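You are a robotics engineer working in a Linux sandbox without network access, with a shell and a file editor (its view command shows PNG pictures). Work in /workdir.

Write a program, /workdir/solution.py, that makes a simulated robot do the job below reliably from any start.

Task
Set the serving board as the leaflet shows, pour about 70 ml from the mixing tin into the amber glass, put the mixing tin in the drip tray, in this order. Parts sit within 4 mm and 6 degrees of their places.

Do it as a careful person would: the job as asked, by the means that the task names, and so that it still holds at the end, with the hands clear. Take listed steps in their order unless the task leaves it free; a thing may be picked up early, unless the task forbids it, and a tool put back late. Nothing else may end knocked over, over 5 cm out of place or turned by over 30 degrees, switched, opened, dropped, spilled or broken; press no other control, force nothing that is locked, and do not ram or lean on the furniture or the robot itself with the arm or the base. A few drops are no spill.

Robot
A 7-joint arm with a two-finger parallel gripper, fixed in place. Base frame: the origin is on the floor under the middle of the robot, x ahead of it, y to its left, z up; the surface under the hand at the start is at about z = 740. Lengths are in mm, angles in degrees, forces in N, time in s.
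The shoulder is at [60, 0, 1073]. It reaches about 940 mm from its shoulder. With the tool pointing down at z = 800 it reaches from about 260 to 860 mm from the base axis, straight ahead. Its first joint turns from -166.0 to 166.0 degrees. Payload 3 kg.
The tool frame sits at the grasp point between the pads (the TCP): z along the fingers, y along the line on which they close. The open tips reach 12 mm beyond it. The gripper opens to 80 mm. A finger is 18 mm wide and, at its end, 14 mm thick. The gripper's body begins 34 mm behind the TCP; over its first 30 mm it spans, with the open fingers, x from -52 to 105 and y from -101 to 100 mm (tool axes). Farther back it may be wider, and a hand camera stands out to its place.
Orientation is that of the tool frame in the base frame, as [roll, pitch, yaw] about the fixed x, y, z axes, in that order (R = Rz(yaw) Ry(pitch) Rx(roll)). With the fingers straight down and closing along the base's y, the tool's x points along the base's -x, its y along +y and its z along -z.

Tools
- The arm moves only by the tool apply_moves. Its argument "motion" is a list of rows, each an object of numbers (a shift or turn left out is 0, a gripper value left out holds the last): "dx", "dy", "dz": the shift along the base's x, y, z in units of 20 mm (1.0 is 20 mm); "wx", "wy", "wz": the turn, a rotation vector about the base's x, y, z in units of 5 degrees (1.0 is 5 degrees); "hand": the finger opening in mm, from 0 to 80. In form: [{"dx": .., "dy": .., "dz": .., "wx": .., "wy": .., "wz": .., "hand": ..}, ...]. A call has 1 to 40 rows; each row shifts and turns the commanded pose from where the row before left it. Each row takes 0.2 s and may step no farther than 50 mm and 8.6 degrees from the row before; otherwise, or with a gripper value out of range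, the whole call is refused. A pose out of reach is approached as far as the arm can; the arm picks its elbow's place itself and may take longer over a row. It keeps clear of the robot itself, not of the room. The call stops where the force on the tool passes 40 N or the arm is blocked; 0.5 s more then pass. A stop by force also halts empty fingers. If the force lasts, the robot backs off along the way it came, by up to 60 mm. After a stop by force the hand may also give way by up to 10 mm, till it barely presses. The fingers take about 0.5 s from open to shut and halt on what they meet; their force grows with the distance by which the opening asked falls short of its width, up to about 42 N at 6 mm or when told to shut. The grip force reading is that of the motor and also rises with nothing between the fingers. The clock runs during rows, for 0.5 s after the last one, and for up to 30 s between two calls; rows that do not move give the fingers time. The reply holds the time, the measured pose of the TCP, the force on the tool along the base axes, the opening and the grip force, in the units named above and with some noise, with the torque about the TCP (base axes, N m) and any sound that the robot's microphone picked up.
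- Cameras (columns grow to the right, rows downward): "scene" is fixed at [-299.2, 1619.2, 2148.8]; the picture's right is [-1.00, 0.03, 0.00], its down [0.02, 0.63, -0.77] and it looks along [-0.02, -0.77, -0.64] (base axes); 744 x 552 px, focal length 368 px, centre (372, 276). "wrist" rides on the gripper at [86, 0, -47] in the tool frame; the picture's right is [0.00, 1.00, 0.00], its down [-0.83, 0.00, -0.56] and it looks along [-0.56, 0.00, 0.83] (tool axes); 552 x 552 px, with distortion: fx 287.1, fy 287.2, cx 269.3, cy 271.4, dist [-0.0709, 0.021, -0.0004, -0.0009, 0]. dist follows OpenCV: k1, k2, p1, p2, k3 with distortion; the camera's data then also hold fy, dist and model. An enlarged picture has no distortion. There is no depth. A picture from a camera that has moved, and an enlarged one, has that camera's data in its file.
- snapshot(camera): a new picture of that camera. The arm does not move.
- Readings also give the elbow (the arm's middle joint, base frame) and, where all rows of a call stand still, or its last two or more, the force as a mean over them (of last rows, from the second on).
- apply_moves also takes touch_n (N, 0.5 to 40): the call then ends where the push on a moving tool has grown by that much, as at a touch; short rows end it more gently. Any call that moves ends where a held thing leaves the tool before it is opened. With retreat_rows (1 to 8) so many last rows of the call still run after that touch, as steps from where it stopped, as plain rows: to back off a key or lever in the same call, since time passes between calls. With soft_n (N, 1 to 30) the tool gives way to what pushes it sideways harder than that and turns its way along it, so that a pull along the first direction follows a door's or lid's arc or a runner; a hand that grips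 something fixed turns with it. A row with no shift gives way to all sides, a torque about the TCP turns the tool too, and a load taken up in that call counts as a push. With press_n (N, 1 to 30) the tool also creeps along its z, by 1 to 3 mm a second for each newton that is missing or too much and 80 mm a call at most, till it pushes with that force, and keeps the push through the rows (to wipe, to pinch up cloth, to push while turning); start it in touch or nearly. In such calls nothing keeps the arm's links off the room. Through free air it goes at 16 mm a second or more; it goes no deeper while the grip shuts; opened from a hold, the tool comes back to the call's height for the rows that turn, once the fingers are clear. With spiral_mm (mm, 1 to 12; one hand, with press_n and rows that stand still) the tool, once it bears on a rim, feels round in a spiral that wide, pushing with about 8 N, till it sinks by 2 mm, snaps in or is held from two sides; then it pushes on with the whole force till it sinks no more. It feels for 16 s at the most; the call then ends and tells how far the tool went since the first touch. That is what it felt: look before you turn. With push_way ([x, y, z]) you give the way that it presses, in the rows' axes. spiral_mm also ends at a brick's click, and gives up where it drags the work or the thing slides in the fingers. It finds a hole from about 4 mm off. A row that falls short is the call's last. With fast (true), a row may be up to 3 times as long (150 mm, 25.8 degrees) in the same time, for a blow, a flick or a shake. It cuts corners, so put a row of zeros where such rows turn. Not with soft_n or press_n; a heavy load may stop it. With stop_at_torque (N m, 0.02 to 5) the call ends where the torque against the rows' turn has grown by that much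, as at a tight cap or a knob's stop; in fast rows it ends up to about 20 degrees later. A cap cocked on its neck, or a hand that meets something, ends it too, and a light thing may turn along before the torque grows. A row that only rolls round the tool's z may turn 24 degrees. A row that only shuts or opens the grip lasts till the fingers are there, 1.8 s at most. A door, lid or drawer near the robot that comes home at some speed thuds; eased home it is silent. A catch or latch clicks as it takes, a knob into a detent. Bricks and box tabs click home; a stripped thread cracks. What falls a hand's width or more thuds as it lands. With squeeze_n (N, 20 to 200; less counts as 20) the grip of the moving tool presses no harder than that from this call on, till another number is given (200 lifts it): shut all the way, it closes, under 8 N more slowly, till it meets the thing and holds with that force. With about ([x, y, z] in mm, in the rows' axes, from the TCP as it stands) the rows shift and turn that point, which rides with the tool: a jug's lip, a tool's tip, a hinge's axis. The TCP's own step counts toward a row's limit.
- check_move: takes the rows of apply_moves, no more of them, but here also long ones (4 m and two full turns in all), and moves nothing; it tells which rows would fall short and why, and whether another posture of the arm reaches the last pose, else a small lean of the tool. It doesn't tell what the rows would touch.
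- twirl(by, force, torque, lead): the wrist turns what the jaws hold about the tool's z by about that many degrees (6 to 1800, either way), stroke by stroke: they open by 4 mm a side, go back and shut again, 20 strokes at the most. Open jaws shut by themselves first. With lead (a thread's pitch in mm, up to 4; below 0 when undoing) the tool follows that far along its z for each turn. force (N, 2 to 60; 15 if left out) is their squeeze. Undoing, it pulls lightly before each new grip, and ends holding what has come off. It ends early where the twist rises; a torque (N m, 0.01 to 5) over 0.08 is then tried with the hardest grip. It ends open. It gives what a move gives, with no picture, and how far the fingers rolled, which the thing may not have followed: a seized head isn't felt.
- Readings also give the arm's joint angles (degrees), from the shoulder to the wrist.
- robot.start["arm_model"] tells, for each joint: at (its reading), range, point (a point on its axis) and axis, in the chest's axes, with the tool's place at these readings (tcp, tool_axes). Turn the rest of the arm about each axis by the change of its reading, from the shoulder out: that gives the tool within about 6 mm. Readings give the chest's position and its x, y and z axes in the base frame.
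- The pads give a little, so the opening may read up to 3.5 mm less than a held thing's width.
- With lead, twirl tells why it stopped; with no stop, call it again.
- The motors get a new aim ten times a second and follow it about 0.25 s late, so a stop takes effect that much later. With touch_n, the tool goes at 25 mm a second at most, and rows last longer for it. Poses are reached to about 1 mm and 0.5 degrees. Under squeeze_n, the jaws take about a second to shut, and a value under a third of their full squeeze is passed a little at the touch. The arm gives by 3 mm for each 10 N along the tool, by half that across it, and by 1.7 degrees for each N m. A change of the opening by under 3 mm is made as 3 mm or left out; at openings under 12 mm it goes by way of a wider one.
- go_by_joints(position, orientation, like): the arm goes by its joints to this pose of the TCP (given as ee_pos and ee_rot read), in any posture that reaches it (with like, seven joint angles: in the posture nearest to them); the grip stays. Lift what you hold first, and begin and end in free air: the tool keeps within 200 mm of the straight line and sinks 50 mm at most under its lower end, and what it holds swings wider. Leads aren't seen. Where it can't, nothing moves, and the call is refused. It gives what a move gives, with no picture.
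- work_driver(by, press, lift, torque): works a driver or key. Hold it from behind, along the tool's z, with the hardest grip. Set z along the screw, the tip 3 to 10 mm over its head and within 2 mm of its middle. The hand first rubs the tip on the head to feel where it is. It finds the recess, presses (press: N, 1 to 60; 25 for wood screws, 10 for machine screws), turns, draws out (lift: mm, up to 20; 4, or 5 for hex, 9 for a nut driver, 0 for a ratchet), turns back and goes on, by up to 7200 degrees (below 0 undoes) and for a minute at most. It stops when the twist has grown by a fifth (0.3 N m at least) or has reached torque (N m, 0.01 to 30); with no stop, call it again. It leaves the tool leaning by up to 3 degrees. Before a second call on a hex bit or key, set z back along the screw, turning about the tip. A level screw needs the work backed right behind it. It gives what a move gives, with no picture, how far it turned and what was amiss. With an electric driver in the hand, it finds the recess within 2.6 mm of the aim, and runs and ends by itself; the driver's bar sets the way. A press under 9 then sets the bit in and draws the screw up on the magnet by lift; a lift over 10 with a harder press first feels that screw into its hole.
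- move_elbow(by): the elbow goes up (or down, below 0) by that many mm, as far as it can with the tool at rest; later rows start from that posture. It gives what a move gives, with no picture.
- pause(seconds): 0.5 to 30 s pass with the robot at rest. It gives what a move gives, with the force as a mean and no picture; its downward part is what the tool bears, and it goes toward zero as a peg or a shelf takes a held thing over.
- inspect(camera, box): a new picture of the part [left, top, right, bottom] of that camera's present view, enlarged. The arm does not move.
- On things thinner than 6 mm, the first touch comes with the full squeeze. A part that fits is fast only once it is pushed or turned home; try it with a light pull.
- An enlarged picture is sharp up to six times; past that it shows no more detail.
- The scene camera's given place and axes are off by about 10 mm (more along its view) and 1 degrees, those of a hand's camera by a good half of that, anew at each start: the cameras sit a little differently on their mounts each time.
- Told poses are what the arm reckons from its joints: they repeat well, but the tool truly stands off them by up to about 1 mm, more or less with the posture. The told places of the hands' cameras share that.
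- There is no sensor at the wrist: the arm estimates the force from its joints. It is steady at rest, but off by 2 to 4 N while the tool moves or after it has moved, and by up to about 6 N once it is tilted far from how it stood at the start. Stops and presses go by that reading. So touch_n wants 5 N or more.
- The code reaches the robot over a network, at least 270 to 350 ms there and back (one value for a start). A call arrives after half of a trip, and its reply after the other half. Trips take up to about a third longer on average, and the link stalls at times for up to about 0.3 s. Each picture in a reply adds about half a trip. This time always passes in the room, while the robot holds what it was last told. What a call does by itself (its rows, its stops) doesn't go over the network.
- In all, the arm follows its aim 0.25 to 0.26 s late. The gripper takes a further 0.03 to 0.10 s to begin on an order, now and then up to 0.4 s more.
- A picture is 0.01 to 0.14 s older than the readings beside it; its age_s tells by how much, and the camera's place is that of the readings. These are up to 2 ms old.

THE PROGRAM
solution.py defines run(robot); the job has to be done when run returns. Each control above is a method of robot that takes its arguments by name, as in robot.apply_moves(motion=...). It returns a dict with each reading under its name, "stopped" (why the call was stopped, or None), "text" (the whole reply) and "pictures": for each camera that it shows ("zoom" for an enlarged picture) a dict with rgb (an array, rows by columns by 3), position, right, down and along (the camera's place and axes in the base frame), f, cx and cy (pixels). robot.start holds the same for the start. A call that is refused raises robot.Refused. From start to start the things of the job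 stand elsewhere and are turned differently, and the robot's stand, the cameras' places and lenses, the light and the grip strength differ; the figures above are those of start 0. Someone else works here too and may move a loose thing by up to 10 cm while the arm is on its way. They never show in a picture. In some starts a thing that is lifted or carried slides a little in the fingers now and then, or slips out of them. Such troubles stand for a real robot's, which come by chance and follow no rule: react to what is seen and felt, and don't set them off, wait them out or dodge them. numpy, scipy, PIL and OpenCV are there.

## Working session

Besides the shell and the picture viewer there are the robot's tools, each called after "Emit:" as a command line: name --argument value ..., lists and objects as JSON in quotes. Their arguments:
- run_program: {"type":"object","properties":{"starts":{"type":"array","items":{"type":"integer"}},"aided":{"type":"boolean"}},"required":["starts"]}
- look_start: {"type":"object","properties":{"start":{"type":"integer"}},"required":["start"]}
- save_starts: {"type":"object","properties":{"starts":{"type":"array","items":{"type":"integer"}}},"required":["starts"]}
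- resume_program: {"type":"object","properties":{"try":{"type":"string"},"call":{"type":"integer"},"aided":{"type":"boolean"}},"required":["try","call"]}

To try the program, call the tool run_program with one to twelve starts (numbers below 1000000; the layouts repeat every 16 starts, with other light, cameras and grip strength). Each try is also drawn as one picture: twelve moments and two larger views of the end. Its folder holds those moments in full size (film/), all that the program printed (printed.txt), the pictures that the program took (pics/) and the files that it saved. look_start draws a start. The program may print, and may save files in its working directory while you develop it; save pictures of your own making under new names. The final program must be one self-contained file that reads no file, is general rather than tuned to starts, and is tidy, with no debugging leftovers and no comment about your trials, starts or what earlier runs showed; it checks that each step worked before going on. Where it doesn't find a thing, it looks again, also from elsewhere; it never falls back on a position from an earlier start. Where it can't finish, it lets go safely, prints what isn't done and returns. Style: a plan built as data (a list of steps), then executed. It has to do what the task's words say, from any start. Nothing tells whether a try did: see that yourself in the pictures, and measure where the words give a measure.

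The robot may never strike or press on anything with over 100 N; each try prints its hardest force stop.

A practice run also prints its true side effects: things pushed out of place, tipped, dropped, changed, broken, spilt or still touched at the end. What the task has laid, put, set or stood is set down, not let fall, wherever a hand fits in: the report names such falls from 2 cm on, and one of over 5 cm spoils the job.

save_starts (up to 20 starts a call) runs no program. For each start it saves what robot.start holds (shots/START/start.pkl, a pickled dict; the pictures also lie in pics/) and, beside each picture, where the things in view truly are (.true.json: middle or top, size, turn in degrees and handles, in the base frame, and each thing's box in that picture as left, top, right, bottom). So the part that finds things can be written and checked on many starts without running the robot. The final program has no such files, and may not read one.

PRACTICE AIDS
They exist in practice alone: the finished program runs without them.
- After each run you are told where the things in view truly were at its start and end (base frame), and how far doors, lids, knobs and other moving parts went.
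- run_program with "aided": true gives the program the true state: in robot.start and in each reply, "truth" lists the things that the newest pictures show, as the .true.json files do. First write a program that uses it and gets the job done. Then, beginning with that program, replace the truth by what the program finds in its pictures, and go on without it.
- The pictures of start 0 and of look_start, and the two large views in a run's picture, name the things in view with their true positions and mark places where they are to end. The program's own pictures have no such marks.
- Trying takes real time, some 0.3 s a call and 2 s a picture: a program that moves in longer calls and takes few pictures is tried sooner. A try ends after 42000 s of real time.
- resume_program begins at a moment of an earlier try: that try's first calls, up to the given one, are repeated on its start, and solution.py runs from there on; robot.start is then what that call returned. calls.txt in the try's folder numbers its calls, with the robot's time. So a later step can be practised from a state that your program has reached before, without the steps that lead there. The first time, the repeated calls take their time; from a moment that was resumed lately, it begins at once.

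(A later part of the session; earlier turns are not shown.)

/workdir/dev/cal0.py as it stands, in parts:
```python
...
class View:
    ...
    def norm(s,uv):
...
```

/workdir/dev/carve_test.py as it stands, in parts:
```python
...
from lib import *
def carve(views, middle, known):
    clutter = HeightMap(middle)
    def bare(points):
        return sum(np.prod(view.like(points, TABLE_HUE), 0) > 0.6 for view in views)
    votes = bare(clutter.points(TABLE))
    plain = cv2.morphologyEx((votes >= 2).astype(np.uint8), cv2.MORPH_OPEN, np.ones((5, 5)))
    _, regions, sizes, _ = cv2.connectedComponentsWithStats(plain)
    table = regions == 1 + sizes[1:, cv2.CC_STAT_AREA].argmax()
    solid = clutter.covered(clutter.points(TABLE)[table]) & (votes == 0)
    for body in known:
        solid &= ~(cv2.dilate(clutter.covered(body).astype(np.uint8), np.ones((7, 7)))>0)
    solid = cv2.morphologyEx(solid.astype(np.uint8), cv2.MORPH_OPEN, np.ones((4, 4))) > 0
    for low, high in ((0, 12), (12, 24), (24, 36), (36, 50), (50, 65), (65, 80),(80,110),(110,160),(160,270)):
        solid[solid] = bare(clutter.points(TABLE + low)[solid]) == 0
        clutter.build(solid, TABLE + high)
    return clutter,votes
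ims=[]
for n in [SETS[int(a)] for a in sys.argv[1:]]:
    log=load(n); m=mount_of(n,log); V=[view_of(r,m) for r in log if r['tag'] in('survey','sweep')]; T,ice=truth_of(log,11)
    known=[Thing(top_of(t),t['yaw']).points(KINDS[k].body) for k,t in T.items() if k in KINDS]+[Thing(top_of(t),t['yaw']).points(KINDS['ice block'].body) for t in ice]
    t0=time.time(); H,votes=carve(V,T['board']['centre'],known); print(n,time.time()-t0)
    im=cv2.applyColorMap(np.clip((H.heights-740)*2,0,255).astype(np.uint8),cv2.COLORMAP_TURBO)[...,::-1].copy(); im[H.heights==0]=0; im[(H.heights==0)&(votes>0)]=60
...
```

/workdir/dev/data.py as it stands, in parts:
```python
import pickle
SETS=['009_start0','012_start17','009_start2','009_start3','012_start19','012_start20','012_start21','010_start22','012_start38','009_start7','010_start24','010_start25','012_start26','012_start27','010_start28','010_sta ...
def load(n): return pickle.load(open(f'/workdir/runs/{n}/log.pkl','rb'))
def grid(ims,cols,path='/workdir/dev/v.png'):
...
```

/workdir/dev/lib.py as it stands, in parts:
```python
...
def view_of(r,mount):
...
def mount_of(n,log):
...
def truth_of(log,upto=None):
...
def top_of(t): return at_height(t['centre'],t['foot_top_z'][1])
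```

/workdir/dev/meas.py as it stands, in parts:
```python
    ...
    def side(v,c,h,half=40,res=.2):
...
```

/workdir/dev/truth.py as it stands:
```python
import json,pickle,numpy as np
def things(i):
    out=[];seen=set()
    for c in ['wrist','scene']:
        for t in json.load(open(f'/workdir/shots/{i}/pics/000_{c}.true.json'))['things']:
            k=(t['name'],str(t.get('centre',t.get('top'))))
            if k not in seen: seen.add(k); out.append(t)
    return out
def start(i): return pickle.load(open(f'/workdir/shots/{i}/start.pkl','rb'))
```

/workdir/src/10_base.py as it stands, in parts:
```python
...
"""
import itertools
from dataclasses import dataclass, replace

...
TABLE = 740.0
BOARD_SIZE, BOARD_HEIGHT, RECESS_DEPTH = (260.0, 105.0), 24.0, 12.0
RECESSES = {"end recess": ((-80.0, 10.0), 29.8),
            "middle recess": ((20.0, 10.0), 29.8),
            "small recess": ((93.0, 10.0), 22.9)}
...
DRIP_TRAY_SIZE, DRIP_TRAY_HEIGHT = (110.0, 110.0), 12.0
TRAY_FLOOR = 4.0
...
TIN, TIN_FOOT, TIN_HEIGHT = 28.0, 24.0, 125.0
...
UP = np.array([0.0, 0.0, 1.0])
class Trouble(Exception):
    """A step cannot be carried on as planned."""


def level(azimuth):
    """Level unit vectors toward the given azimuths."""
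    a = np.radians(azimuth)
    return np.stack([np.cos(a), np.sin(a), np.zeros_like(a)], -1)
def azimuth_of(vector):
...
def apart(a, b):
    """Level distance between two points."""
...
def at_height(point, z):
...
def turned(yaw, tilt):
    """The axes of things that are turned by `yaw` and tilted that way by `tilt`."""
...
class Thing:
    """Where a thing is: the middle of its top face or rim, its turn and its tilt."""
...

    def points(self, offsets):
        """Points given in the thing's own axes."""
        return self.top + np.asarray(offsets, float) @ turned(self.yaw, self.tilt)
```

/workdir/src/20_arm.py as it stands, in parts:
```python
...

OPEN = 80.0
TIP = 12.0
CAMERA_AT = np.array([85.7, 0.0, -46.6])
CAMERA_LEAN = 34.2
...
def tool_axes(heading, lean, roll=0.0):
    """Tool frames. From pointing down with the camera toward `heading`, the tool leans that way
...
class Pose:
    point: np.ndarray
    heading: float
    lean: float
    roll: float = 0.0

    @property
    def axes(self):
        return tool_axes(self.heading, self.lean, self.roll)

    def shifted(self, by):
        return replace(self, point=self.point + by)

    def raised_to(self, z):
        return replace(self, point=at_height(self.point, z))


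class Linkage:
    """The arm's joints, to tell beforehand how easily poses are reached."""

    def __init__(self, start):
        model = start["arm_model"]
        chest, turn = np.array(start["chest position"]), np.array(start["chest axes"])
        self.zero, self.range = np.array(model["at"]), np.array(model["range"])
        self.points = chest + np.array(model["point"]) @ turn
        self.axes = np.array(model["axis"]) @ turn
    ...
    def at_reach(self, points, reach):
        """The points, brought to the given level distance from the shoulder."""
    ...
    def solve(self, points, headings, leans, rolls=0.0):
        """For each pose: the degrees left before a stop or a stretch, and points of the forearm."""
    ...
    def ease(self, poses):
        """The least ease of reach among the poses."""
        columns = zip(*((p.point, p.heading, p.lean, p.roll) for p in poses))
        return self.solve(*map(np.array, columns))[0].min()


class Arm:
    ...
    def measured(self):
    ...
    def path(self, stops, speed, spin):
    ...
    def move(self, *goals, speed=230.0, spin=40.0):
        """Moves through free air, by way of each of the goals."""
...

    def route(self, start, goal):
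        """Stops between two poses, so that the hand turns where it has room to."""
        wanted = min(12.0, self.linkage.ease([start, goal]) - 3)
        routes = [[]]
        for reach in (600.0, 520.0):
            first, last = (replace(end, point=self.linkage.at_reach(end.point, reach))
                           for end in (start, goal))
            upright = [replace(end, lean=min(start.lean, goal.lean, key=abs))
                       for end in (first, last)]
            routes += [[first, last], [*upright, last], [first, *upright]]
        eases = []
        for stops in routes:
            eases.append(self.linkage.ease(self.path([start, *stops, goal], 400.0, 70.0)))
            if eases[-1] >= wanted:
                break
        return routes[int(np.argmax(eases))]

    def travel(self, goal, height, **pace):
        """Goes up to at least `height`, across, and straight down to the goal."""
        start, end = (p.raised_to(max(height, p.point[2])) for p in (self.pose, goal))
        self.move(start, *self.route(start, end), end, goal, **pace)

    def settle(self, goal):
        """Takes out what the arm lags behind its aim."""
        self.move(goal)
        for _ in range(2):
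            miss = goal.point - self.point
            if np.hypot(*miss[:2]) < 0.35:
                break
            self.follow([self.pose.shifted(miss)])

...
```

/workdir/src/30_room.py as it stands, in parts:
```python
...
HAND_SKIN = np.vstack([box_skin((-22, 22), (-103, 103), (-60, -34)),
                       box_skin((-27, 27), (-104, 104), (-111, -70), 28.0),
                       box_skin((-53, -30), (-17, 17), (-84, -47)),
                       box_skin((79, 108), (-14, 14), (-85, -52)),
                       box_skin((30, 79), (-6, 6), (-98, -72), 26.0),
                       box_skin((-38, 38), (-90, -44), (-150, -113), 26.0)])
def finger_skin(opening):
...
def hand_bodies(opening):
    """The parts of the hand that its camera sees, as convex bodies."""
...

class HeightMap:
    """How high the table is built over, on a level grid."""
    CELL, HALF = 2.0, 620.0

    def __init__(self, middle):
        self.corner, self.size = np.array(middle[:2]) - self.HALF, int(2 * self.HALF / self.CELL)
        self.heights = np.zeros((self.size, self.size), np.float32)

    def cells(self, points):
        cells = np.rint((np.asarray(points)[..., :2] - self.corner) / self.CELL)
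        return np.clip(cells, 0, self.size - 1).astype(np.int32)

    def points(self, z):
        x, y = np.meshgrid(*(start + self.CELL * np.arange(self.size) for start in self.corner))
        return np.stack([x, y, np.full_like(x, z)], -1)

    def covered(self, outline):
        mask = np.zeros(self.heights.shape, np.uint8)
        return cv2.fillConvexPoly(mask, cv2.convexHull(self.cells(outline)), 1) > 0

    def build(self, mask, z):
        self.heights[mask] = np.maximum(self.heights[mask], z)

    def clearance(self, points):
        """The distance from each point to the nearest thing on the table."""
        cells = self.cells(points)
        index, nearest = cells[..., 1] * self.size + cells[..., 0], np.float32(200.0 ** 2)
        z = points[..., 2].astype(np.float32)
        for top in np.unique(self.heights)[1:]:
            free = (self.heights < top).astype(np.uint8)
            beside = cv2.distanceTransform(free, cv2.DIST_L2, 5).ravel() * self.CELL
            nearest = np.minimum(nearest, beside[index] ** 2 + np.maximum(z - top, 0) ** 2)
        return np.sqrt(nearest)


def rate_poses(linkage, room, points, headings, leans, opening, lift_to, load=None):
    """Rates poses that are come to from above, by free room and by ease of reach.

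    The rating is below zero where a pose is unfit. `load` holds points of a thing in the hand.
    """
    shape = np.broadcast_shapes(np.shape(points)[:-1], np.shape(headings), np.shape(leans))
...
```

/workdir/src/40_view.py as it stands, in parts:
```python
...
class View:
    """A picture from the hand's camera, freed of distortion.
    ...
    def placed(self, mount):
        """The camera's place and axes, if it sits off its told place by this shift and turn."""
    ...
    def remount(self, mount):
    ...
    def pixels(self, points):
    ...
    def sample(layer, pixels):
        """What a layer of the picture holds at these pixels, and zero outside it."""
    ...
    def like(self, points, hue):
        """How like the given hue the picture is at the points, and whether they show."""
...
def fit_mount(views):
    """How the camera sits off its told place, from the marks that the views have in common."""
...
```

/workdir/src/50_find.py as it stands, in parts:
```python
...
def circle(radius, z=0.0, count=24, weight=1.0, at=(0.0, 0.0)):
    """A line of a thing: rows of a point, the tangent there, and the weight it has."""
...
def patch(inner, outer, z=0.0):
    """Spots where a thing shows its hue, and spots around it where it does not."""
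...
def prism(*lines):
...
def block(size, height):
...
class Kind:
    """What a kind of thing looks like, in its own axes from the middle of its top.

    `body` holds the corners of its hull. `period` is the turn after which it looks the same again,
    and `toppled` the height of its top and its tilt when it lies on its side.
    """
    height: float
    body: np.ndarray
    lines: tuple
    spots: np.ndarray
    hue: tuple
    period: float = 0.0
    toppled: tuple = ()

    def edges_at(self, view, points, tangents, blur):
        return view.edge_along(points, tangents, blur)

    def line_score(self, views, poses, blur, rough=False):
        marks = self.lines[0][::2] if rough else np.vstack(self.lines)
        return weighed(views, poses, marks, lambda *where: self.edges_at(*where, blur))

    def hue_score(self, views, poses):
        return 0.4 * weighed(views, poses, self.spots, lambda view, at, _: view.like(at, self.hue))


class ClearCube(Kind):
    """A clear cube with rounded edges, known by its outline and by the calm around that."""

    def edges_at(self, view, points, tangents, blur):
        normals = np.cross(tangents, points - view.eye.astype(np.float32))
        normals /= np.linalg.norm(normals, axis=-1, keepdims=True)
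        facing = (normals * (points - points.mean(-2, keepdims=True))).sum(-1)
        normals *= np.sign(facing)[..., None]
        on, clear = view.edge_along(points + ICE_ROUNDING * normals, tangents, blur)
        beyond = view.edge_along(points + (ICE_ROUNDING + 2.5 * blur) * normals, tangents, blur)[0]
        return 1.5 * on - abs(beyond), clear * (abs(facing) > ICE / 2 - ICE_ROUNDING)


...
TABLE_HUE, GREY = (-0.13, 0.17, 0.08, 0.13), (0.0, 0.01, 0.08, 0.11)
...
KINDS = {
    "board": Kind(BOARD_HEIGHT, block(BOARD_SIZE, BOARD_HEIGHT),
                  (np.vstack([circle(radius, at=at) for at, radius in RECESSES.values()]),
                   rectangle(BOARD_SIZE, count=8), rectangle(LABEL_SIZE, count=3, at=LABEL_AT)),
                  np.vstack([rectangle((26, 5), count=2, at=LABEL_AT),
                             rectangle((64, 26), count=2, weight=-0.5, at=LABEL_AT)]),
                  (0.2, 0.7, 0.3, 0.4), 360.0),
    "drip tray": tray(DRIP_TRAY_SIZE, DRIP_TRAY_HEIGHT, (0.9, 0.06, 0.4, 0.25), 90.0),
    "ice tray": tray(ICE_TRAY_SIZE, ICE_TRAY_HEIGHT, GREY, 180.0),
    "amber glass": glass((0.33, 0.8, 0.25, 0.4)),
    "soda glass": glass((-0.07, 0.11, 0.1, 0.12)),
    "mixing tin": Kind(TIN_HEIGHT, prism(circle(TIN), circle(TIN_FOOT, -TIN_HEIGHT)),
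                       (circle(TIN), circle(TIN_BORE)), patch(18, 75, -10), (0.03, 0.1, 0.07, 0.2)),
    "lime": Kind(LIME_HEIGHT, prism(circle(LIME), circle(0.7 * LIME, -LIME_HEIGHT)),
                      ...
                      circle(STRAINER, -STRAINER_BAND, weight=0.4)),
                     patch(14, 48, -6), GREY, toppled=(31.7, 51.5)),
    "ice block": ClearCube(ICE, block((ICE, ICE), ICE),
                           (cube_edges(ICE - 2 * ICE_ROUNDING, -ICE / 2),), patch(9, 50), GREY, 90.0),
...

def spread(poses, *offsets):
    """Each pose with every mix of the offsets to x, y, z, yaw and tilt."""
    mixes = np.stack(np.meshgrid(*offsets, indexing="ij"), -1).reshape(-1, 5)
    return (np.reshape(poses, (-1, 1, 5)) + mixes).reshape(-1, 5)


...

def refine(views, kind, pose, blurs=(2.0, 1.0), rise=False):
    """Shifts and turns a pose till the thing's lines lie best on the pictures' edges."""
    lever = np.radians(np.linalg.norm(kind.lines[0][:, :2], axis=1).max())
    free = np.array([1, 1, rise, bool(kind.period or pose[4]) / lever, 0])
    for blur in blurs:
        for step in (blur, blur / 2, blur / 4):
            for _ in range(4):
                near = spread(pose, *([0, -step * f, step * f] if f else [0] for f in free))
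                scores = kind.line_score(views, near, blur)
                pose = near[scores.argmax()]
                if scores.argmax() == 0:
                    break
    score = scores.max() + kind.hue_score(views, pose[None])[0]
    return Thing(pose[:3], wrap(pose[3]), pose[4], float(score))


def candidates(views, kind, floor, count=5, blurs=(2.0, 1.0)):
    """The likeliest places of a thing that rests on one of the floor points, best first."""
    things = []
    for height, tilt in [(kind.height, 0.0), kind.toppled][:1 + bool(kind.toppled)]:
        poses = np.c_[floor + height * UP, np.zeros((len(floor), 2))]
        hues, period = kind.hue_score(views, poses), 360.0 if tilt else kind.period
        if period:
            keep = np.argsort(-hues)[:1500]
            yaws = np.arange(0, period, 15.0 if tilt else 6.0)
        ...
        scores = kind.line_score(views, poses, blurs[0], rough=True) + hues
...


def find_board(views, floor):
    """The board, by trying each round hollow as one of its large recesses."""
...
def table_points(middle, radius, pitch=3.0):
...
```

View /workdir/dev/v.png

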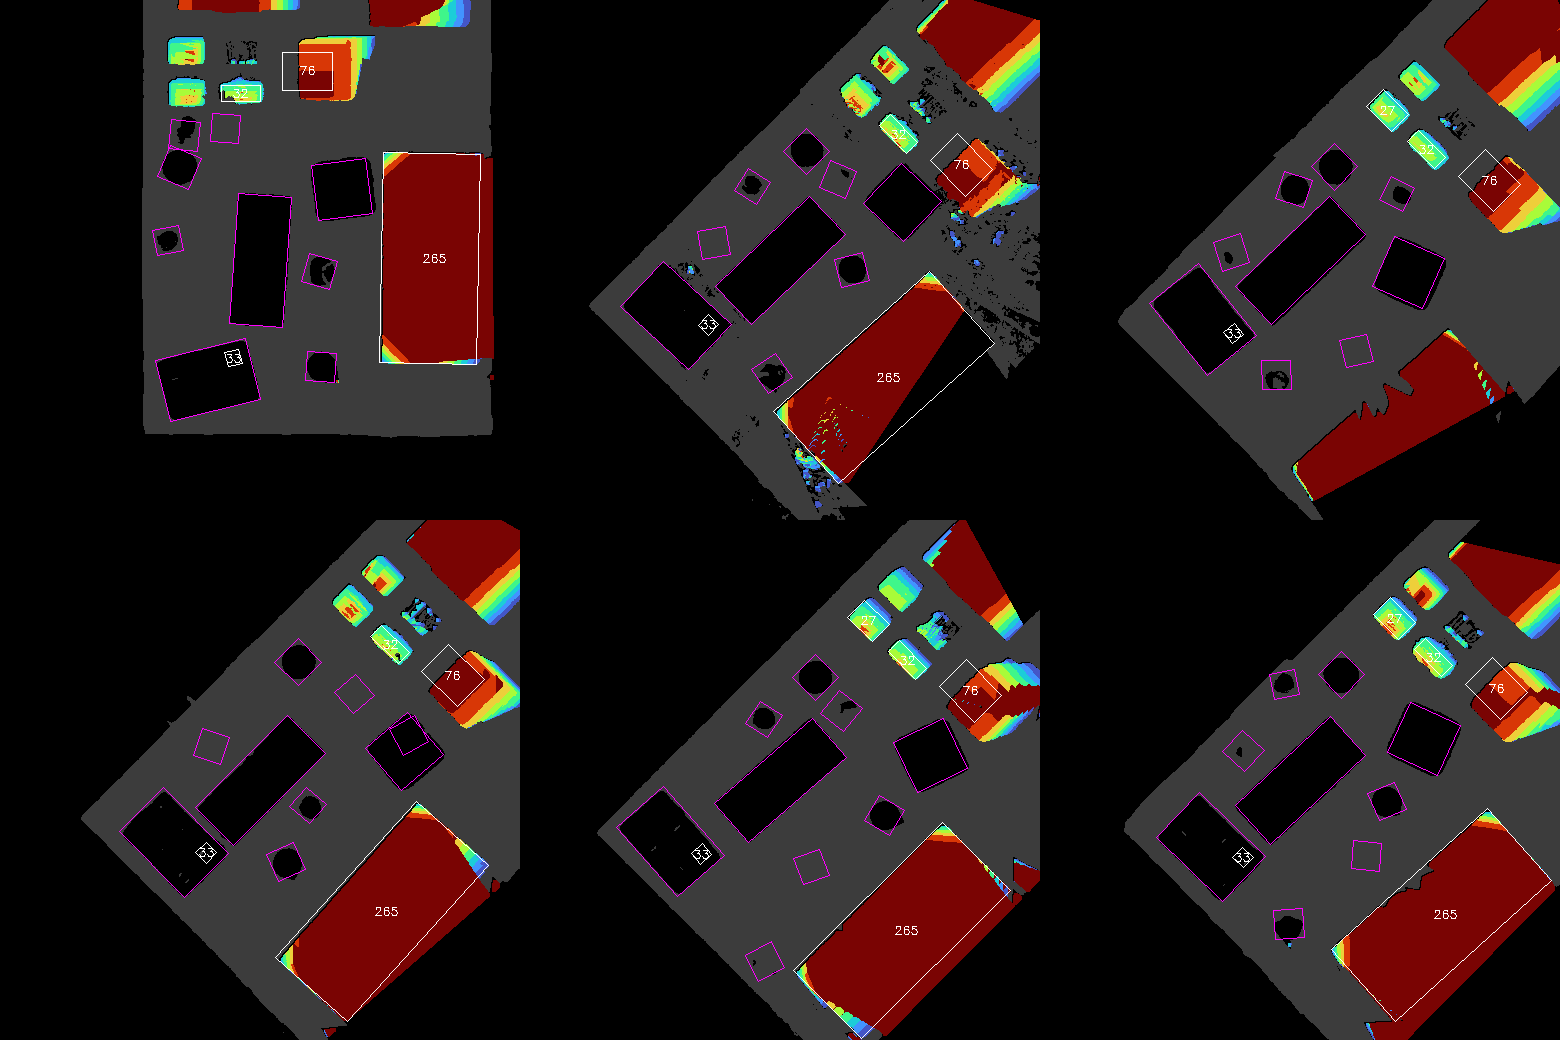

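```bash
cd /workdir && cat > dev/t1.py <<'E'
import sys; sys.path.insert(0,'/workdir/dev')
from lib import *
np.set_printoptions(precision=2)
for n in SETS:
    log=load(n); m=mount_of(n,log); V=[view_of(r,m) for r in log if r['tag']=='survey']; T,ice=truth_of(log,11)
    fl=table_points(T['board']['centre'],220,5.)
    H=np.vstack([v.sample(v.hue,v.pixels(fl))[v.sample(v.clear,v.pixels(fl))>.9] for v in V])
    k=(abs(H-TABLE_HUE[:2])<[.12,.2]).all(1); 
    print(n,k.mean().round(2),np.percentile(H[k,0],[5,50,95]),np.percentile(H[k,1],[5,50,95]))
E
python dev/t1.py
```

```text
009_start0 0.71 [-0.15 -0.12 -0.05] [0.08 0.13 0.19]
012_start17 0.66 [-0.18 -0.15 -0.05] [0.05 0.12 0.18]
009_start2 0.62 [-0.13 -0.1  -0.04] [0.12 0.17 0.21]
009_start3 0.56 [-0.15 -0.13 -0.04] [0.07 0.11 0.19]
012_start19 0.56 [-0.15 -0.13 -0.04] [0.06 0.11 0.19]
012_start20 0.63 [-0.15 -0.12 -0.03] [0.06 0.14 0.2 ]
012_start21 0.66 [-0.17 -0.15 -0.03] [0.03 0.13 0.21]
010_start22 0.61 [-0.15 -0.13 -0.04] [0.06 0.14 0.19]
012_start38 0.63 [-0.17 -0.13 -0.03] [0.04 0.16 0.2 ]
009_start7 0.68 [-0.16 -0.14 -0.04] [0.08 0.16 0.21]
010_start24 0.57 [-0.16 -0.13 -0.02] [0.02 0.17 0.21]
010_start25 0.69 [-0.16 -0.13 -0.06] [0.12 0.18 0.21]
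012_start26 0.68 [-0.17 -0.15 -0.05] [0.1  0.18 0.23]
012_start27 0.62 [-0.13 -0.1  -0.04] [0.12 0.18 0.25]
010_start28 0.61 [-0.14 -0.12 -0.05] [0.08 0.14 0.18]
010_start29 0.68 [-0.13 -0.11 -0.07] [0.11 0.15 0.2 ]
010_start30 0.66 [-0.19 -0.16 -0.06] [0.05 0.12 0.18]
012_start31 0.61 [-0.16 -0.13 -0.06] [0.1  0.14 0.21]
```

```bash
cd /workdir && python - <<'E'
s=open('dev/carve_test.py').read()
a=s.index('def carve'); b=s.index('ims=[]')
s=s[:a]+'''def carve(views, middle, known):
    clutter = HeightMap(middle)
    floor = clutter.points(TABLE)
    likes, clears = zip(*(view.like(floor, TABLE_HUE) for view in views))
    bare = cv2.GaussianBlur((np.array(likes) * clears).sum(0) / (sum(clears) + 0.1), (0, 0), 1.2)
    _, regions, sizes, _ = cv2.connectedComponentsWithStats((bare > 0.5).astype(np.uint8))
    solid = clutter.covered(floor[regions == 1 + sizes[1:, cv2.CC_STAT_AREA].argmax()])
    solid &= bare < 0.22
    for body in known:
        solid &= clutter.distance_to(clutter.covered(body)) > 8
    def wide(mask, radius, margin=0.0):
        return clutter.distance_to(clutter.distance_to(~mask) > radius) <= radius + margin
    clutter.build(wide(solid, 5), TABLE + 36)
    clutter.build(wide(solid & ~wide(solid, 70, 35), 36, 25), TABLE + 80)
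    for depth in (24, 50, 80):
        clutter.build(clutter.distance_to(~solid) > depth, TABLE + 2.2 * depth+20)
    return clutter,(bare>.22)
def distance_to(self, mask):
    return cv2.distanceTransform((~mask).astype(np.uint8), cv2.DIST_L2, 5) * self.CELL
HeightMap.distance_to=distance_to
'''+s[b:]
open('dev/carve_test.py','w').write(s)
E
python dev/carve_test.py 0 1 3 9 11 14 2 5 13
```

```text
009_start0 0.34634995460510254
012_start17 0.2795901298522949
009_start3 0.27094197273254395
009_start7 0.29833126068115234
010_start25 0.28521728515625
010_start28 0.28743934631347656
009_start2 0.29192447662353516
012_start20 0.2772536277770996
012_start27 0.26156020164489746
```

View /workdir/dev/v.png

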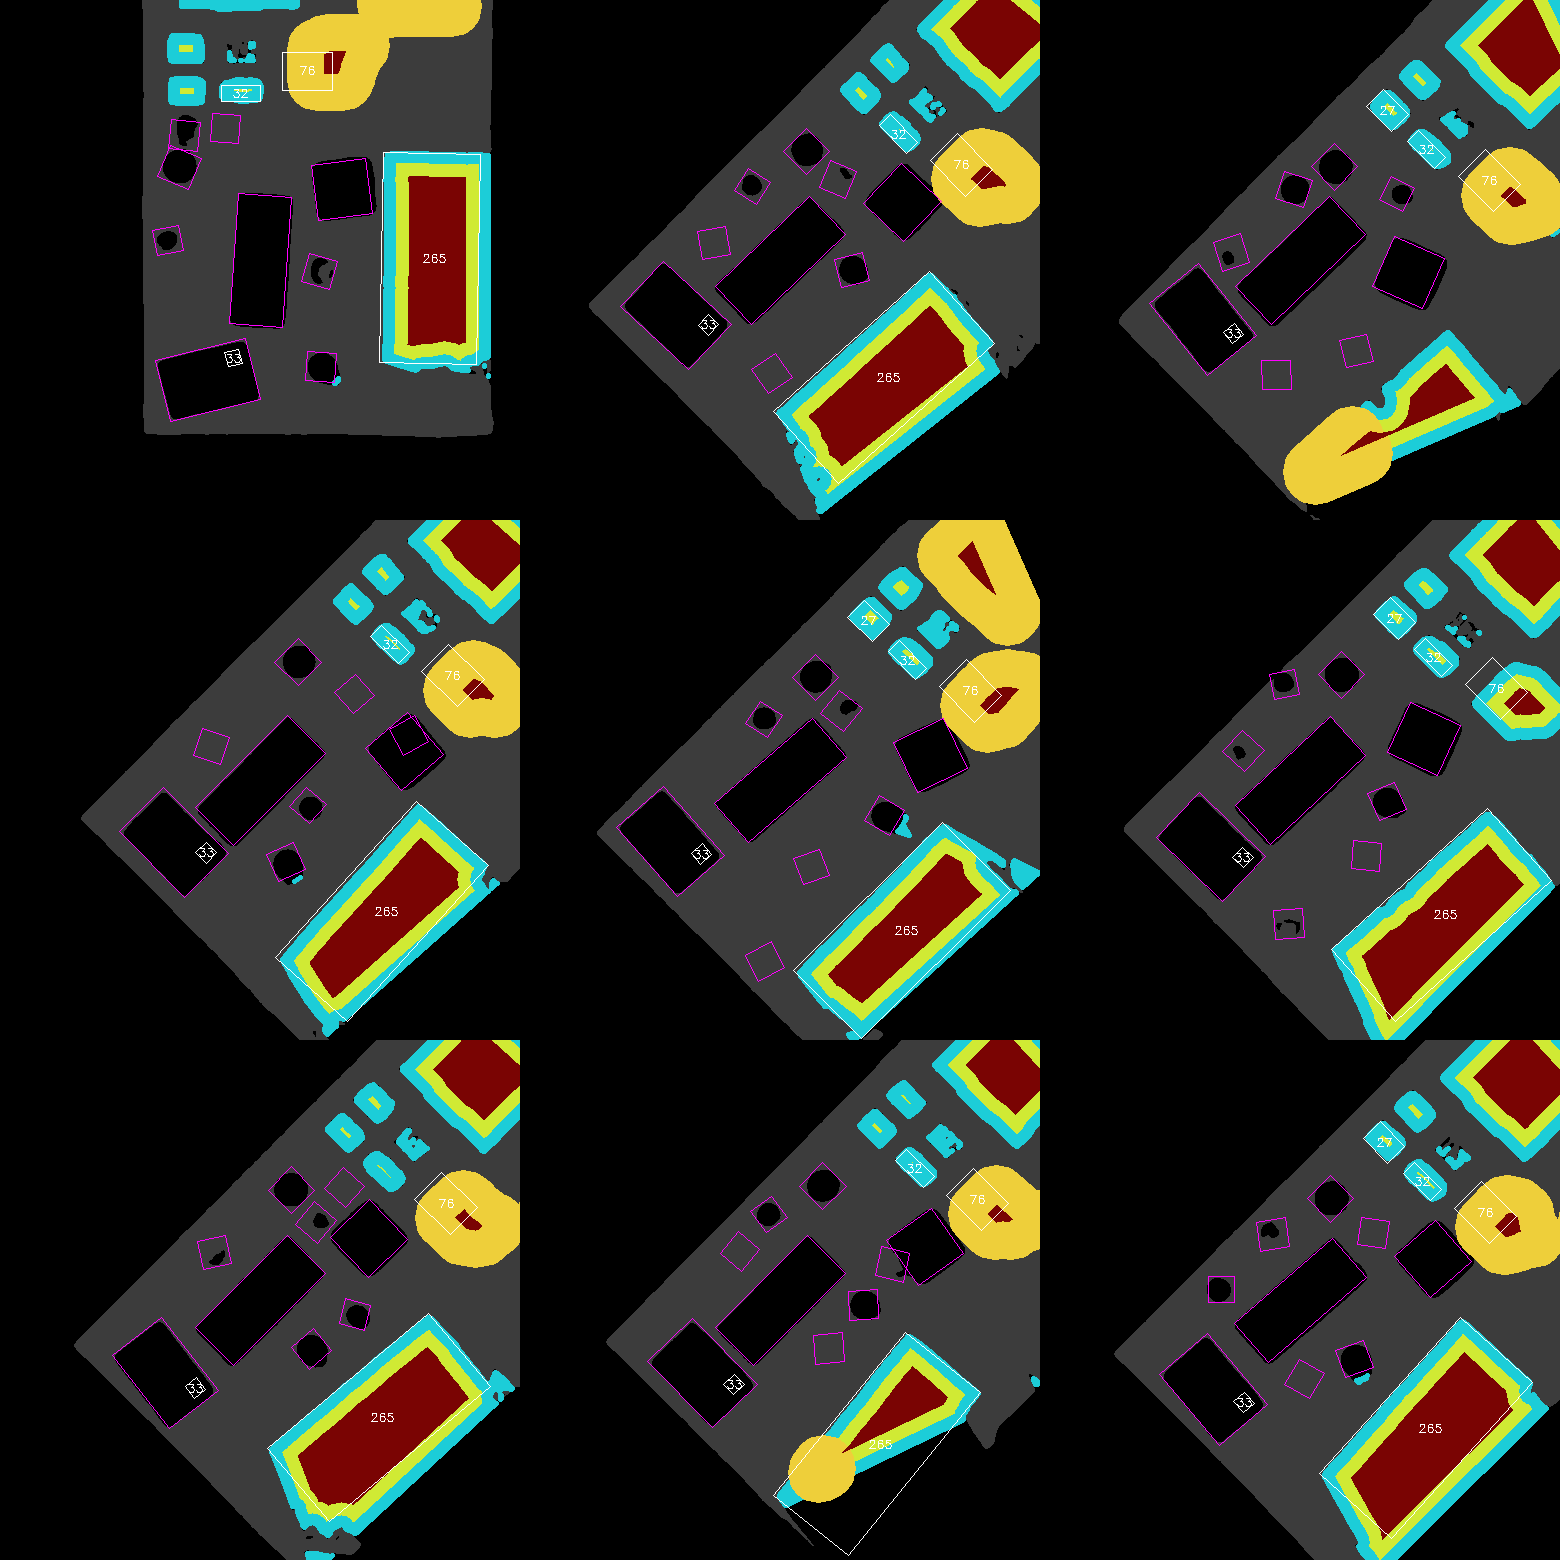

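```bash
cd /workdir && cat > dev/t1.py <<'E'
import sys; sys.path.insert(0,'/workdir/dev')
from lib import *
np.set_printoptions(precision=2)
for n in SETS:
    log=load(n); m=mount_of(n,log); T,ice=truth_of(log,11); t=T['strainer rest']; o=''
    for r in log[11:]:
        v=view_of(r,m); P=Thing(top_of(t)).points(circle(31)[:,:3])
        if v.sample(v.clear,v.pixels(P)).mean()>.85 and v.f/np.linalg.norm(v.eye-top_of(t))>1.2:
            a,b=[candidates([v],KINDS[k],table_points(t['centre'],26,1.5),3,(1,.5))[0].score for k in ('strainer','strainer rest')]
            o+=f" [{v.f/np.linalg.norm(v.eye-top_of(t)):.1f}] {a:.2f}/{b:.2f}"
    print(n,o)
E
python dev/t1.py
```

```text
009_start0  [1.3] 0.96/1.30
012_start17  [1.4] 0.96/1.33 [1.5] 0.97/1.28
009_start2  [1.7] 0.71/1.07
009_start3 
012_start19 
012_start20 
012_start21  [1.3] 1.05/1.32 [1.2] 0.95/1.17
010_start22  [1.3] 1.03/1.33 [2.6] 0.93/1.33 [2.8] 0.80/1.15
012_start38  [1.3] 0.88/1.23 [2.9] 0.73/1.09
009_start7 
010_start24 
010_start25  [1.2] 1.02/1.34
012_start26  [1.2] 0.95/1.26
012_start27  [1.2] 0.86/1.18
010_start28 
010_start29  [1.6] 0.86/1.18
010_start30  [1.3] 0.93/1.25
012_start31 
```

```bash
cd /workdir && python - <<'E'
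s=open('src/30_room.py').read()
a=s.index('class HeightMap')
s=s[:a]+'''class HeightMap:
    """How high the table is built over, on a level grid."""
    CELL, HALF = 2.0, 620.0

    def __init__(self, middle):
        self.corner, self.size = np.array(middle[:2]) - self.HALF, int(2 * self.HALF / self.CELL)
        self.heights = np.zeros((self.size, self.size), np.float32)

    def cells(self, points):
        cells = np.rint((np.asarray(points)[..., :2] - self.corner) / self.CELL)
        return np.clip(cells, 0, self.size - 1).astype(np.int32)

    def points(self):
        x, y = np.meshgrid(*(start + self.CELL * np.arange(self.size) for start in self.corner))
        return np.stack([x, y, np.full_like(x, TABLE)], -1)

    def covered(self, outline):
        mask = np.zeros(self.heights.shape, np.uint8)
        return cv2.fillConvexPoly(mask, cv2.convexHull(self.cells(outline)), 1) > 0

    def distance_to(self, mask):
        return cv2.distanceTransform((~mask).astype(np.uint8), cv2.DIST_L2, 5) * self.CELL

    def build(self, mask, z):
        self.heights = np.where(mask, np.maximum(self.heights, z), self.heights)

    def clearance(self, points):
        """The distance from each point to the nearest thing on the table."""
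        cells = self.cells(points)
        index, nearest = cells[..., 1] * self.size + cells[..., 0], np.float32(200.0 ** 2)
        z = points[..., 2].astype(np.float32)
        for top in np.unique(self.heights)[1:]:
            beside = self.distance_to(self.heights >= top).ravel()
            nearest = np.minimum(nearest, beside[index] ** 2 + np.maximum(z - top, 0) ** 2)
        return np.sqrt(nearest)


def rate_poses(linkage, room, poses, opening, load=np.zeros((0, 3))):
    """Rates poses that are come to from above, by free room and by ease of reach.

    The rating is below zero where a pose is unfit. `load` holds points of a thing in the hand.
    """
    points, *angles = columns_of(poses)
    ease, forearm = linkage.solve(points, *angles)
    lifted = np.c_[points[:, :2], np.maximum(points[:, 2], TRAVEL_HEIGHT)]
    ease = np.minimum(ease, linkage.solve(lifted, *angles[:2])[0])
    axes = tool_axes(*angles).transpose(0, 2, 1)
    skin = points[:, None] + np.vstack([HAND_SKIN, load, finger_skin(opening)]) @ axes
    wrist = points[:, None] + np.outer([-140, -180, -220, -260], UP) @ axes
    radii = np.r_[np.zeros(skin.shape[1]), np.full(4, 50.0), np.full(7, 80.0)]
    free = (room.clearance(np.concatenate([skin, wrist, forearm], 1)) - radii).min(1)
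    free = np.minimum(free, skin[:, :len(HAND_SKIN), 2].min(1) - TABLE - DRIP_TRAY_HEIGHT)
    rating = np.minimum(free - 2, 1.5 * (ease - 2))
    return np.minimum(rating, 14) + 0.15 * np.clip(rating - 14, 0, 40)

'''
open('src/30_room.py','w').write(s)

s=open('src/20_arm.py').read()
s=s.replace('''OPEN = 80.0
TIP = 12.0
''','''TIP, PAD_HALF_WIDTH = 12.0, 9.0
TRAVEL_HEIGHT = 1050.0
''')
s=s.replace('''class Linkage:''','''def columns_of(poses):
    return map(np.array, zip(*((p.point, p.heading, p.lean, p.roll) for p in poses)))


class Linkage:''')
s=s.replace('''        columns = zip(*((p.point, p.heading, p.lean, p.roll) for p in poses))
        return self.solve(*map(np.array, columns))[0].min()''','''        return self.solve(*columns_of(poses))[0].min()''')
a=s.index('    def route('); b=s.index('    def settle(')
s=s[:a]+'''    def route(self, start, goal):
        """Stops for going up, across and down to the goal, so that the hand turns where it has
        room to. Gives the ease of reach along them too."""
        start, end = (p.raised_to(max(TRAVEL_HEIGHT, p.point[2])) for p in (start, goal))
        wanted = min(12.0, self.linkage.ease([start, end]) - 3)
        routes = [[]]
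        for reach in (600.0, 520.0):
            first, last = (replace(p, point=self.linkage.at_reach(p.point, reach))
                           for p in (start, end))
            upright = [replace(p, lean=min(start.lean, goal.lean, key=abs)) for p in (first, last)]
            routes += [[first, last], [*upright, last], [first, *upright]]
        eases = []
        for stops in routes:
            eases.append(self.linkage.ease(self.path([start, *stops, end], 400.0, 70.0)))
            if eases[-1] >= wanted:
                break
        return [start, *routes[int(np.argmax(eases))], end, goal], max(eases)

    def travel(self, goal, **pace):
        self.move(*self.route(self.pose, goal)[0], **pace)

'''+s[b:]
open('src/20_arm.py','w').write(s)

s=open('src/10_base.py').read()
s=s.replace('''    """A step cannot be carried on as planned."""
''','''    """A step cannot be carried on as planned."""


class Missing(Trouble):
    """A thing is not where it was thought to be."""
''')
s=s.replace('''    def points(self, offsets):''','''    @property
    def row(self):
        return np.r_[self.top, self.yaw, self.tilt]

    def points(self, offsets):''')
open('src/10_base.py','w').write(s)

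s=open('src/50_find.py').read()
s=s.replace('''    free = np.array([1, 1, rise, bool(kind.period or pose[4]) / lever, 0])
''','''    turns, tilts = bool(kind.period or pose[4]), bool(kind.toppled and pose[4])
    free = np.array([1, 1, rise or tilts, turns / lever, tilts / lever])
''')
s=s.replace('''    `body` holds the corners of its hull. `period` is the turn after which it looks the same again,
    and `toppled` the height of its top and its tilt when it lies on its side.
''','''    `body` holds points of its hull. `period` is the turn after which it looks the same again,
    `toppled` the height of its top and its tilt when it lies on its side, and `sure` the score
    that it has at least in a close look.
''')
s=s.replace('''    toppled: tuple = ()

''','''    toppled: tuple = ()
    sure: float = 0.8
    shortlist = 1500

    def middle(self, thing):
        return thing.points([0.0, 0.0, -self.height / 2])

    @property
    def radius(self):
        return np.linalg.norm(self.body[:, :2], axis=1).max()

''')
s=s.replace('''around that."""

''','''around that."""
    shortlist = 20000

''')
s=s.replace("keep = np.argsort(-hues)[:1500]","keep = np.argsort(-hues)[:kind.shortlist]")
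s=s.replace("patch(14, 48, -6), GREY, toppled=(31.7, 51.5))","patch(14, 48, -6), GREY, toppled=(31.7, 51.5), sure=1.0)")
s=s.replace('''    "mixing tin": Kind(TIN_HEIGHT, prism(circle(TIN), circle(TIN_FOOT, -TIN_HEIGHT)),
''','''    "mixing tin": Kind(TIN_HEIGHT, prism(*(circle(TIN + s * (TIN_FOOT - TIN), -s * TIN_HEIGHT)
                                           for s in np.linspace(0, 1, 12))),
''')
s=s.replace('''def spread(poses''','''def kind_of(name):
    return KINDS[name.rstrip(" 0123456789")]


def spread(poses''')
open('src/50_find.py','w').write(s)
E
cat > src/60_scene.py <<'E'


# ---------------------------------------------------------------------------------------------
# Keeping track of the table
# ---------------------------------------------------------------------------------------------

# Places of the camera round the board: outward, leftward, turn and lean of the hand.
SURVEY = ((40, 230, 90, 10), (-150, 240, 125, 15), (-180, 0, 180, 5), (-20, 0, 180, 20),
          (-150, -240, 235, 15), (40, -230, 270, 10), (110, 0, 350, 30))
SWEEPS = ((-20.0, 25.0, 70.0), (95.0, 48.0, 2.0, -45.0, -90.0, -135.0))
FLOORS = {"board": BOARD_HEIGHT, "drip tray": TRAY_FLOOR, "ice tray": TRAY_FLOOR}
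LOOSE = ("soda glass", "amber glass", "mixing tin", "lime", "strainer", "strainer rest")
CLOSE = (1.0, 0.5)


@dataclass
class Hold:
    """How a thing sits in the hand: the hand's lean when the thing is upright, and the way from
    the TCP to the thing's top then (ahead, left, up)."""
    name: str
    lean: float
    offset: np.ndarray

    def frame(self, axes):
        """The thing's axes as columns, for the given axes of the tool."""
        return axes @ tool_axes(0.0, self.lean).T

    def pose_for(self, top, heading, tilt=0.0, roll=0.0):
        pose = Pose(top, heading, self.lean - tilt, roll)
        return pose.shifted(-self.frame(pose.axes) @ self.offset)

    @property
    def load(self):
        return (self.offset + kind_of(self.name).body) @ tool_axes(0.0, self.lean)


class Scene:
    """What stands where, kept up to date by looking."""

    def __init__(self, arm):
        self.arm, self.lens = arm, arm.robot.start["pictures"]["wrist"]
        self.mount, self.sweep_views, self.surveys, self.fresh = np.zeros(6), [], 0, False
        self.things, self.hold, self.placed, self.doubts = {}, None, {}, []
        self.ice_left, self.clutter, self.table = 6, None, None

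    def __getitem__(self, name):
        if name not in self.things:
            raise Missing(f"the {name} has not been found")
        return self.things[name]

    def held(self):
        point, axes = self.arm.measured()
        frame = self.hold.frame(axes)
        top, tilt = point + frame @ self.hold.offset, np.degrees(np.arccos(min(frame[2, 2], 1)))
        if tilt < 3:
            return Thing(top, azimuth_of(frame[:, 0]))
        return Thing(top, azimuth_of(frame[:, 2]), tilt)

    def floor(self, middle, radius, pitch=3.0):
        """Points that a thing may rest on."""
        points = table_points(middle, radius, pitch)
        for name in FLOORS.keys() & self.things.keys():
            points[self.within(name, points), 2] += FLOORS[name]
        for at, _ in RECESSES.values():
            off = (points - self["board"].points([*at, 0]))[:, :2]
            points[np.hypot(*off.T) < 6, 2] -= RECESS_DEPTH
        return points

    def within(self, name, points):
        local = (points - self[name].top) @ turned(self[name].yaw, 0.0).T
        return (abs(local) < KINDS[name].body.max(0))[..., :2].all(-1)

    def room(self, *without):
        """The height map of all but the named things."""
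        room = copy.copy(self.clutter)
        for name in self.things.keys() - without:
            body = self[name].points(kind_of(name).body)
            room.build(room.covered(body), np.ceil(body[:, 2].max() / 2) * 2)
        return room

    def free_spots(self, *without):
        room = self.room(*without)
        inland = room.distance_to(~self.table | (room.heights > 0)) > 45
        return room.points()[::12, ::12][inland[::12, ::12]]

    def picture(self, at=None, size=None, of_held=False):
        """A new picture; enlarged to span `size` round the point `at`, if that is given."""
        point, axes = self.arm.measured()
        hiding = [point + body @ axes.T for body in hand_bodies(self.arm.opening)]
        if self.hold and not of_held:
            hiding.append(point + self.hold.load @ axes.T)
        if at is None:
            reply = self.arm.robot.snapshot(camera="wrist")
            return View(reply["pictures"]["wrist"], hiding, self.mount)
        x, y, z = Rotation.from_euler("y", CAMERA_LEAN, True).apply((at - point) @ axes - CAMERA_AT)
        scale, whole = self.lens["f"] / max(z, 20.0), len(self.lens["rgb"])
        half = np.clip(scale * size / 2, whole / 12, whole / 2)
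        middle = np.clip(np.array([self.lens["cx"] + scale * y, self.lens["cy"] - scale * x]),
                         half, whole - half)
        box = [int(value) for value in (*(middle - half), *(middle + half))]
        reply = self.arm.robot.inspect(camera="wrist", box=box)
        return View(reply["pictures"]["zoom"], hiding, self.mount)

    def sweep(self):
        """Looks round for the board."""
        linkage, boards = self.arm.linkage, []
        for bearings in SWEEPS:
            here = linkage.bearing(self.arm.point)
            for bearing in min(bearings, bearings[::-1], key=lambda way: abs(way[0] - here)):
                point = at_height(linkage.shoulder + 420 * level(bearing), 1230.0)
                self.arm.travel(Pose(point, bearing + 180, 5.0))
                view, floor = self.picture(), table_points(linkage.shoulder, 950.0, 4.0)
                shown = view.sample(view.clear, view.pixels(floor)) > 0
                boards.append(find_board([view], floor[shown]))
                self.sweep_views.append(view)
            best = max(boards, key=lambda board: board.score)
            if best.score > 0.65:
                return best
        raise Missing("the board is nowhere to be seen")

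    def survey(self):
        """Looks at the table from all sides, each time from other places, and finds everything."""
        linkage, views = self.arm.linkage, []
        board = self.things.pop("board", None) or self.sweep()
        bearing = linkage.bearing(board.top)
        middle = linkage.at_reach(board.top, min(620.0, apart(board.top, linkage.shoulder)))
        middle += min(self.surveys, 1) * 40 * level(bearing + 140 * self.surveys)
        self.surveys += 1
        for outward, leftward, turn, lean in SURVEY:
            eye = middle + outward * level(bearing) + leftward * level(bearing + 90)
            pose = Pose(at_height(eye, 1200.0), bearing + turn, lean)
            pose = pose.shifted(-pose.axes @ CAMERA_AT)
            if linkage.ease([pose]) > 2:
                self.arm.travel(pose)
                views.append(self.picture())
        if not self.mount.any():
            self.mount = fit_mount(views)
        for view in views + self.sweep_views:
            view.remount(self.mount)
        self.identify(views, board.top)
        self.map_clutter(views + self.sweep_views)
        self.sweep_views, self.fresh = [], True

    def identify(self, views, near):
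        board = find_board(views, table_points(near, 250.0))
        if board.score < 0.85:
            raise Missing("the board is not where it seemed to be")
        self.things = {"board": board}
        for name in ("drip tray", "ice tray"):
            found = candidates(views, KINDS[name], table_points(board.top, 480.0))[0]
            if found.score > 0.85:
                self.things[name] = found
        for name, step in self.placed.items():
            self.things[name] = step.goal(self)
        floor = self.floor(board.top, 480.0)
        claims = [(name, thing) for name in LOOSE if name not in self.placed
                  for thing in candidates(views, KINDS[name], floor, 6) if thing.score > 0.7]
        if self.ice_left:
            floor = self.floor(self["ice tray"].top, min(190.0 + 120 * len(self.doubts), 430.0), 3.5)
            blocks = candidates(views, KINDS["ice block"], floor, 20)
            claims += [(f"ice block {number}", block) for block in blocks if block.score > 0.42
                       for number in range(self.ice_left)]
        for name, thing in sorted(claims, key=self.merit, reverse=True):
            if name not in self.things and not self.overlaps(name, thing):
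                self.things[name] = thing

    def merit(self, claim):
        """A find counts for less where a close look has failed, and the strainer's plain rest
        for less than the strainer, whose rim it passes for."""
        name, thing = claim
        failed = sum(kind is kind_of(name) and apart(top, thing.top) < 15
                     for kind, top in self.doubts)
        return thing.score - 0.2 * failed - 0.07 * (name == "strainer rest")

    def overlaps(self, name, thing):
        kind = kind_of(name)
        return any(apart(kind.middle(thing), kind_of(other).middle(self[other]))
                   < 0.7 * (kind.radius + kind_of(other).radius)
                   for other in self.things.keys() - FLOORS.keys())

    def map_clutter(self, views):
        """Maps what else hides the table. The wider a thing is, the taller it is taken to be."""
        clutter = self.clutter = HeightMap(self["board"].top)
        floor = clutter.points()
        likes, clears = np.swapaxes([view.like(floor, TABLE_HUE) for view in views], 0, 1)
        bare = cv2.GaussianBlur((likes * clears).sum(0) / (clears.sum(0) + 0.1), (0, 0), 1.2)
        _, regions, sizes, _ = cv2.connectedComponentsWithStats((bare > 0.5).astype(np.uint8))
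        self.table = clutter.covered(floor[regions == 1 + sizes[1:, cv2.CC_STAT_AREA].argmax()])
        unknown = clutter.distance_to(self.room().heights > 0) > 10
        inside = clutter.distance_to(~(self.table & unknown & (bare < 0.22)))
        for width, margin, height in ((6.0, 6.0, 36.0), (36.0, 60.0, 80.0), (60.0, 10.0, 170.0)):
            clutter.build(clutter.distance_to(inside > width) <= margin, TABLE + height)

    def accept(self, name, found):
        """Takes a close look's find as the thing's place. Tells how far off it was thought."""
        kind, thought = kind_of(name), self[name]
        if found.score < kind.sure:
            self.doubts.append((kind, thought.top))
            raise Missing(f"the {name} is not where it was")
        self.things[name] = found
        return apart(found.top, thought.top)

    def examine(self, name):
        """Looks closely for a loose thing at and about its place."""
        kind = kind_of(name)
        middle = kind.middle(self[name])
        view = self.picture(self[name].top, 125.0)
        return self.accept(name, candidates([view], kind, self.floor(middle, 26, 1.5), 3, CLOSE)[0])

    def confirm(self, name, at, size):
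        """Looks closely whether a thing is at its place, within a few mm."""
        found = refine([self.picture(at, size)], kind_of(name), self[name].row, (2.0, *CLOSE))
        return self.accept(name, found)

    def check_neighbours(self):
        """Makes sure that the tall things under the hand have not been moved."""
        if self.fresh:
            self.fresh = False
            return
        view = self.picture()
        for name in self.things.keys() - self.placed.keys():
            kind, thing = kind_of(name), self[name]
            shown = view.sample(view.clear, view.pixels(thing.points(kind.lines[0][:, :3])))
            if (kind.height > 100 and apart(thing.top, self.arm.point) < 260 and shown.mean() > 0.8
                    and refine([view], kind, thing.row).score < 0.7):
                raise Missing(f"the {name} seems to have been moved")

    def check_hold(self):
        """Sees how the thing sits in the hand now. Tells whether it was seen there."""
        kind, thing = kind_of(self.hold.name), self.held()
        view = self.picture(thing.top, 130.0, of_held=True)
        aside = np.arange(-5.0, 6.0)
        slides = spread(np.zeros(5), aside, aside, np.arange(-30.0, 5.0), 0, 0)[:, :3]
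        poses = np.c_[thing.points(slides), np.tile(thing.row[3:], (len(slides), 1))]
        best = poses[kind.line_score([view], poses, 0.8).argmax()]
        best = refine([view], kind, best, (0.5, 0.3), rise=True, turn=False)
        if kind.line_score([view], best.row[None], 0.5)[0] < 0.5:
            return False
        point, axes = self.arm.measured()
        self.hold.offset = (best.top - point) @ self.hold.frame(axes)
        return True
E
python - <<'E'
s=open('/workdir/src/50_find.py').read()
s=s.replace("def refine(views, kind, pose, blurs=(2.0, 1.0), rise=False):","def refine(views, kind, pose, blurs=(2.0, 1.0), rise=False, turn=True):")
s=s.replace("    turns, tilts = bool(kind.period or pose[4]), bool(kind.toppled and pose[4])\n","    turns, tilts = bool(turn and (kind.period or pose[4])), bool(turn and pose[4])\n")
open('/workdir/src/50_find.py','w').write(s)
s=open('/workdir/src/10_base.py').read()
s=s.replace("import itertools\n","import copy\nimport itertools\n")
open('/workdir/src/10_base.py','w').write(s)
E
cat > dev/t1.py <<'E'
import sys; sys.path.insert(0,'/workdir/dev')
from lib import *
ims=[]
for n in SETS:
    log=load(n); m=mount_of(n,log)
    r=[r for r in log if r['tag']=='mixing tin far'][0]; v=view_of(r,m); t=[t for t in r['truth'] if t['name']=='mixing tin'][0]
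    u=v.pixels(top_of(t)); ims.append(cv2.getRectSubPix(v.rgb,(280,280),tuple(map(float,u))))
grid(ims,6)
E
python dev/t1.py
```

```text
(no output)
```

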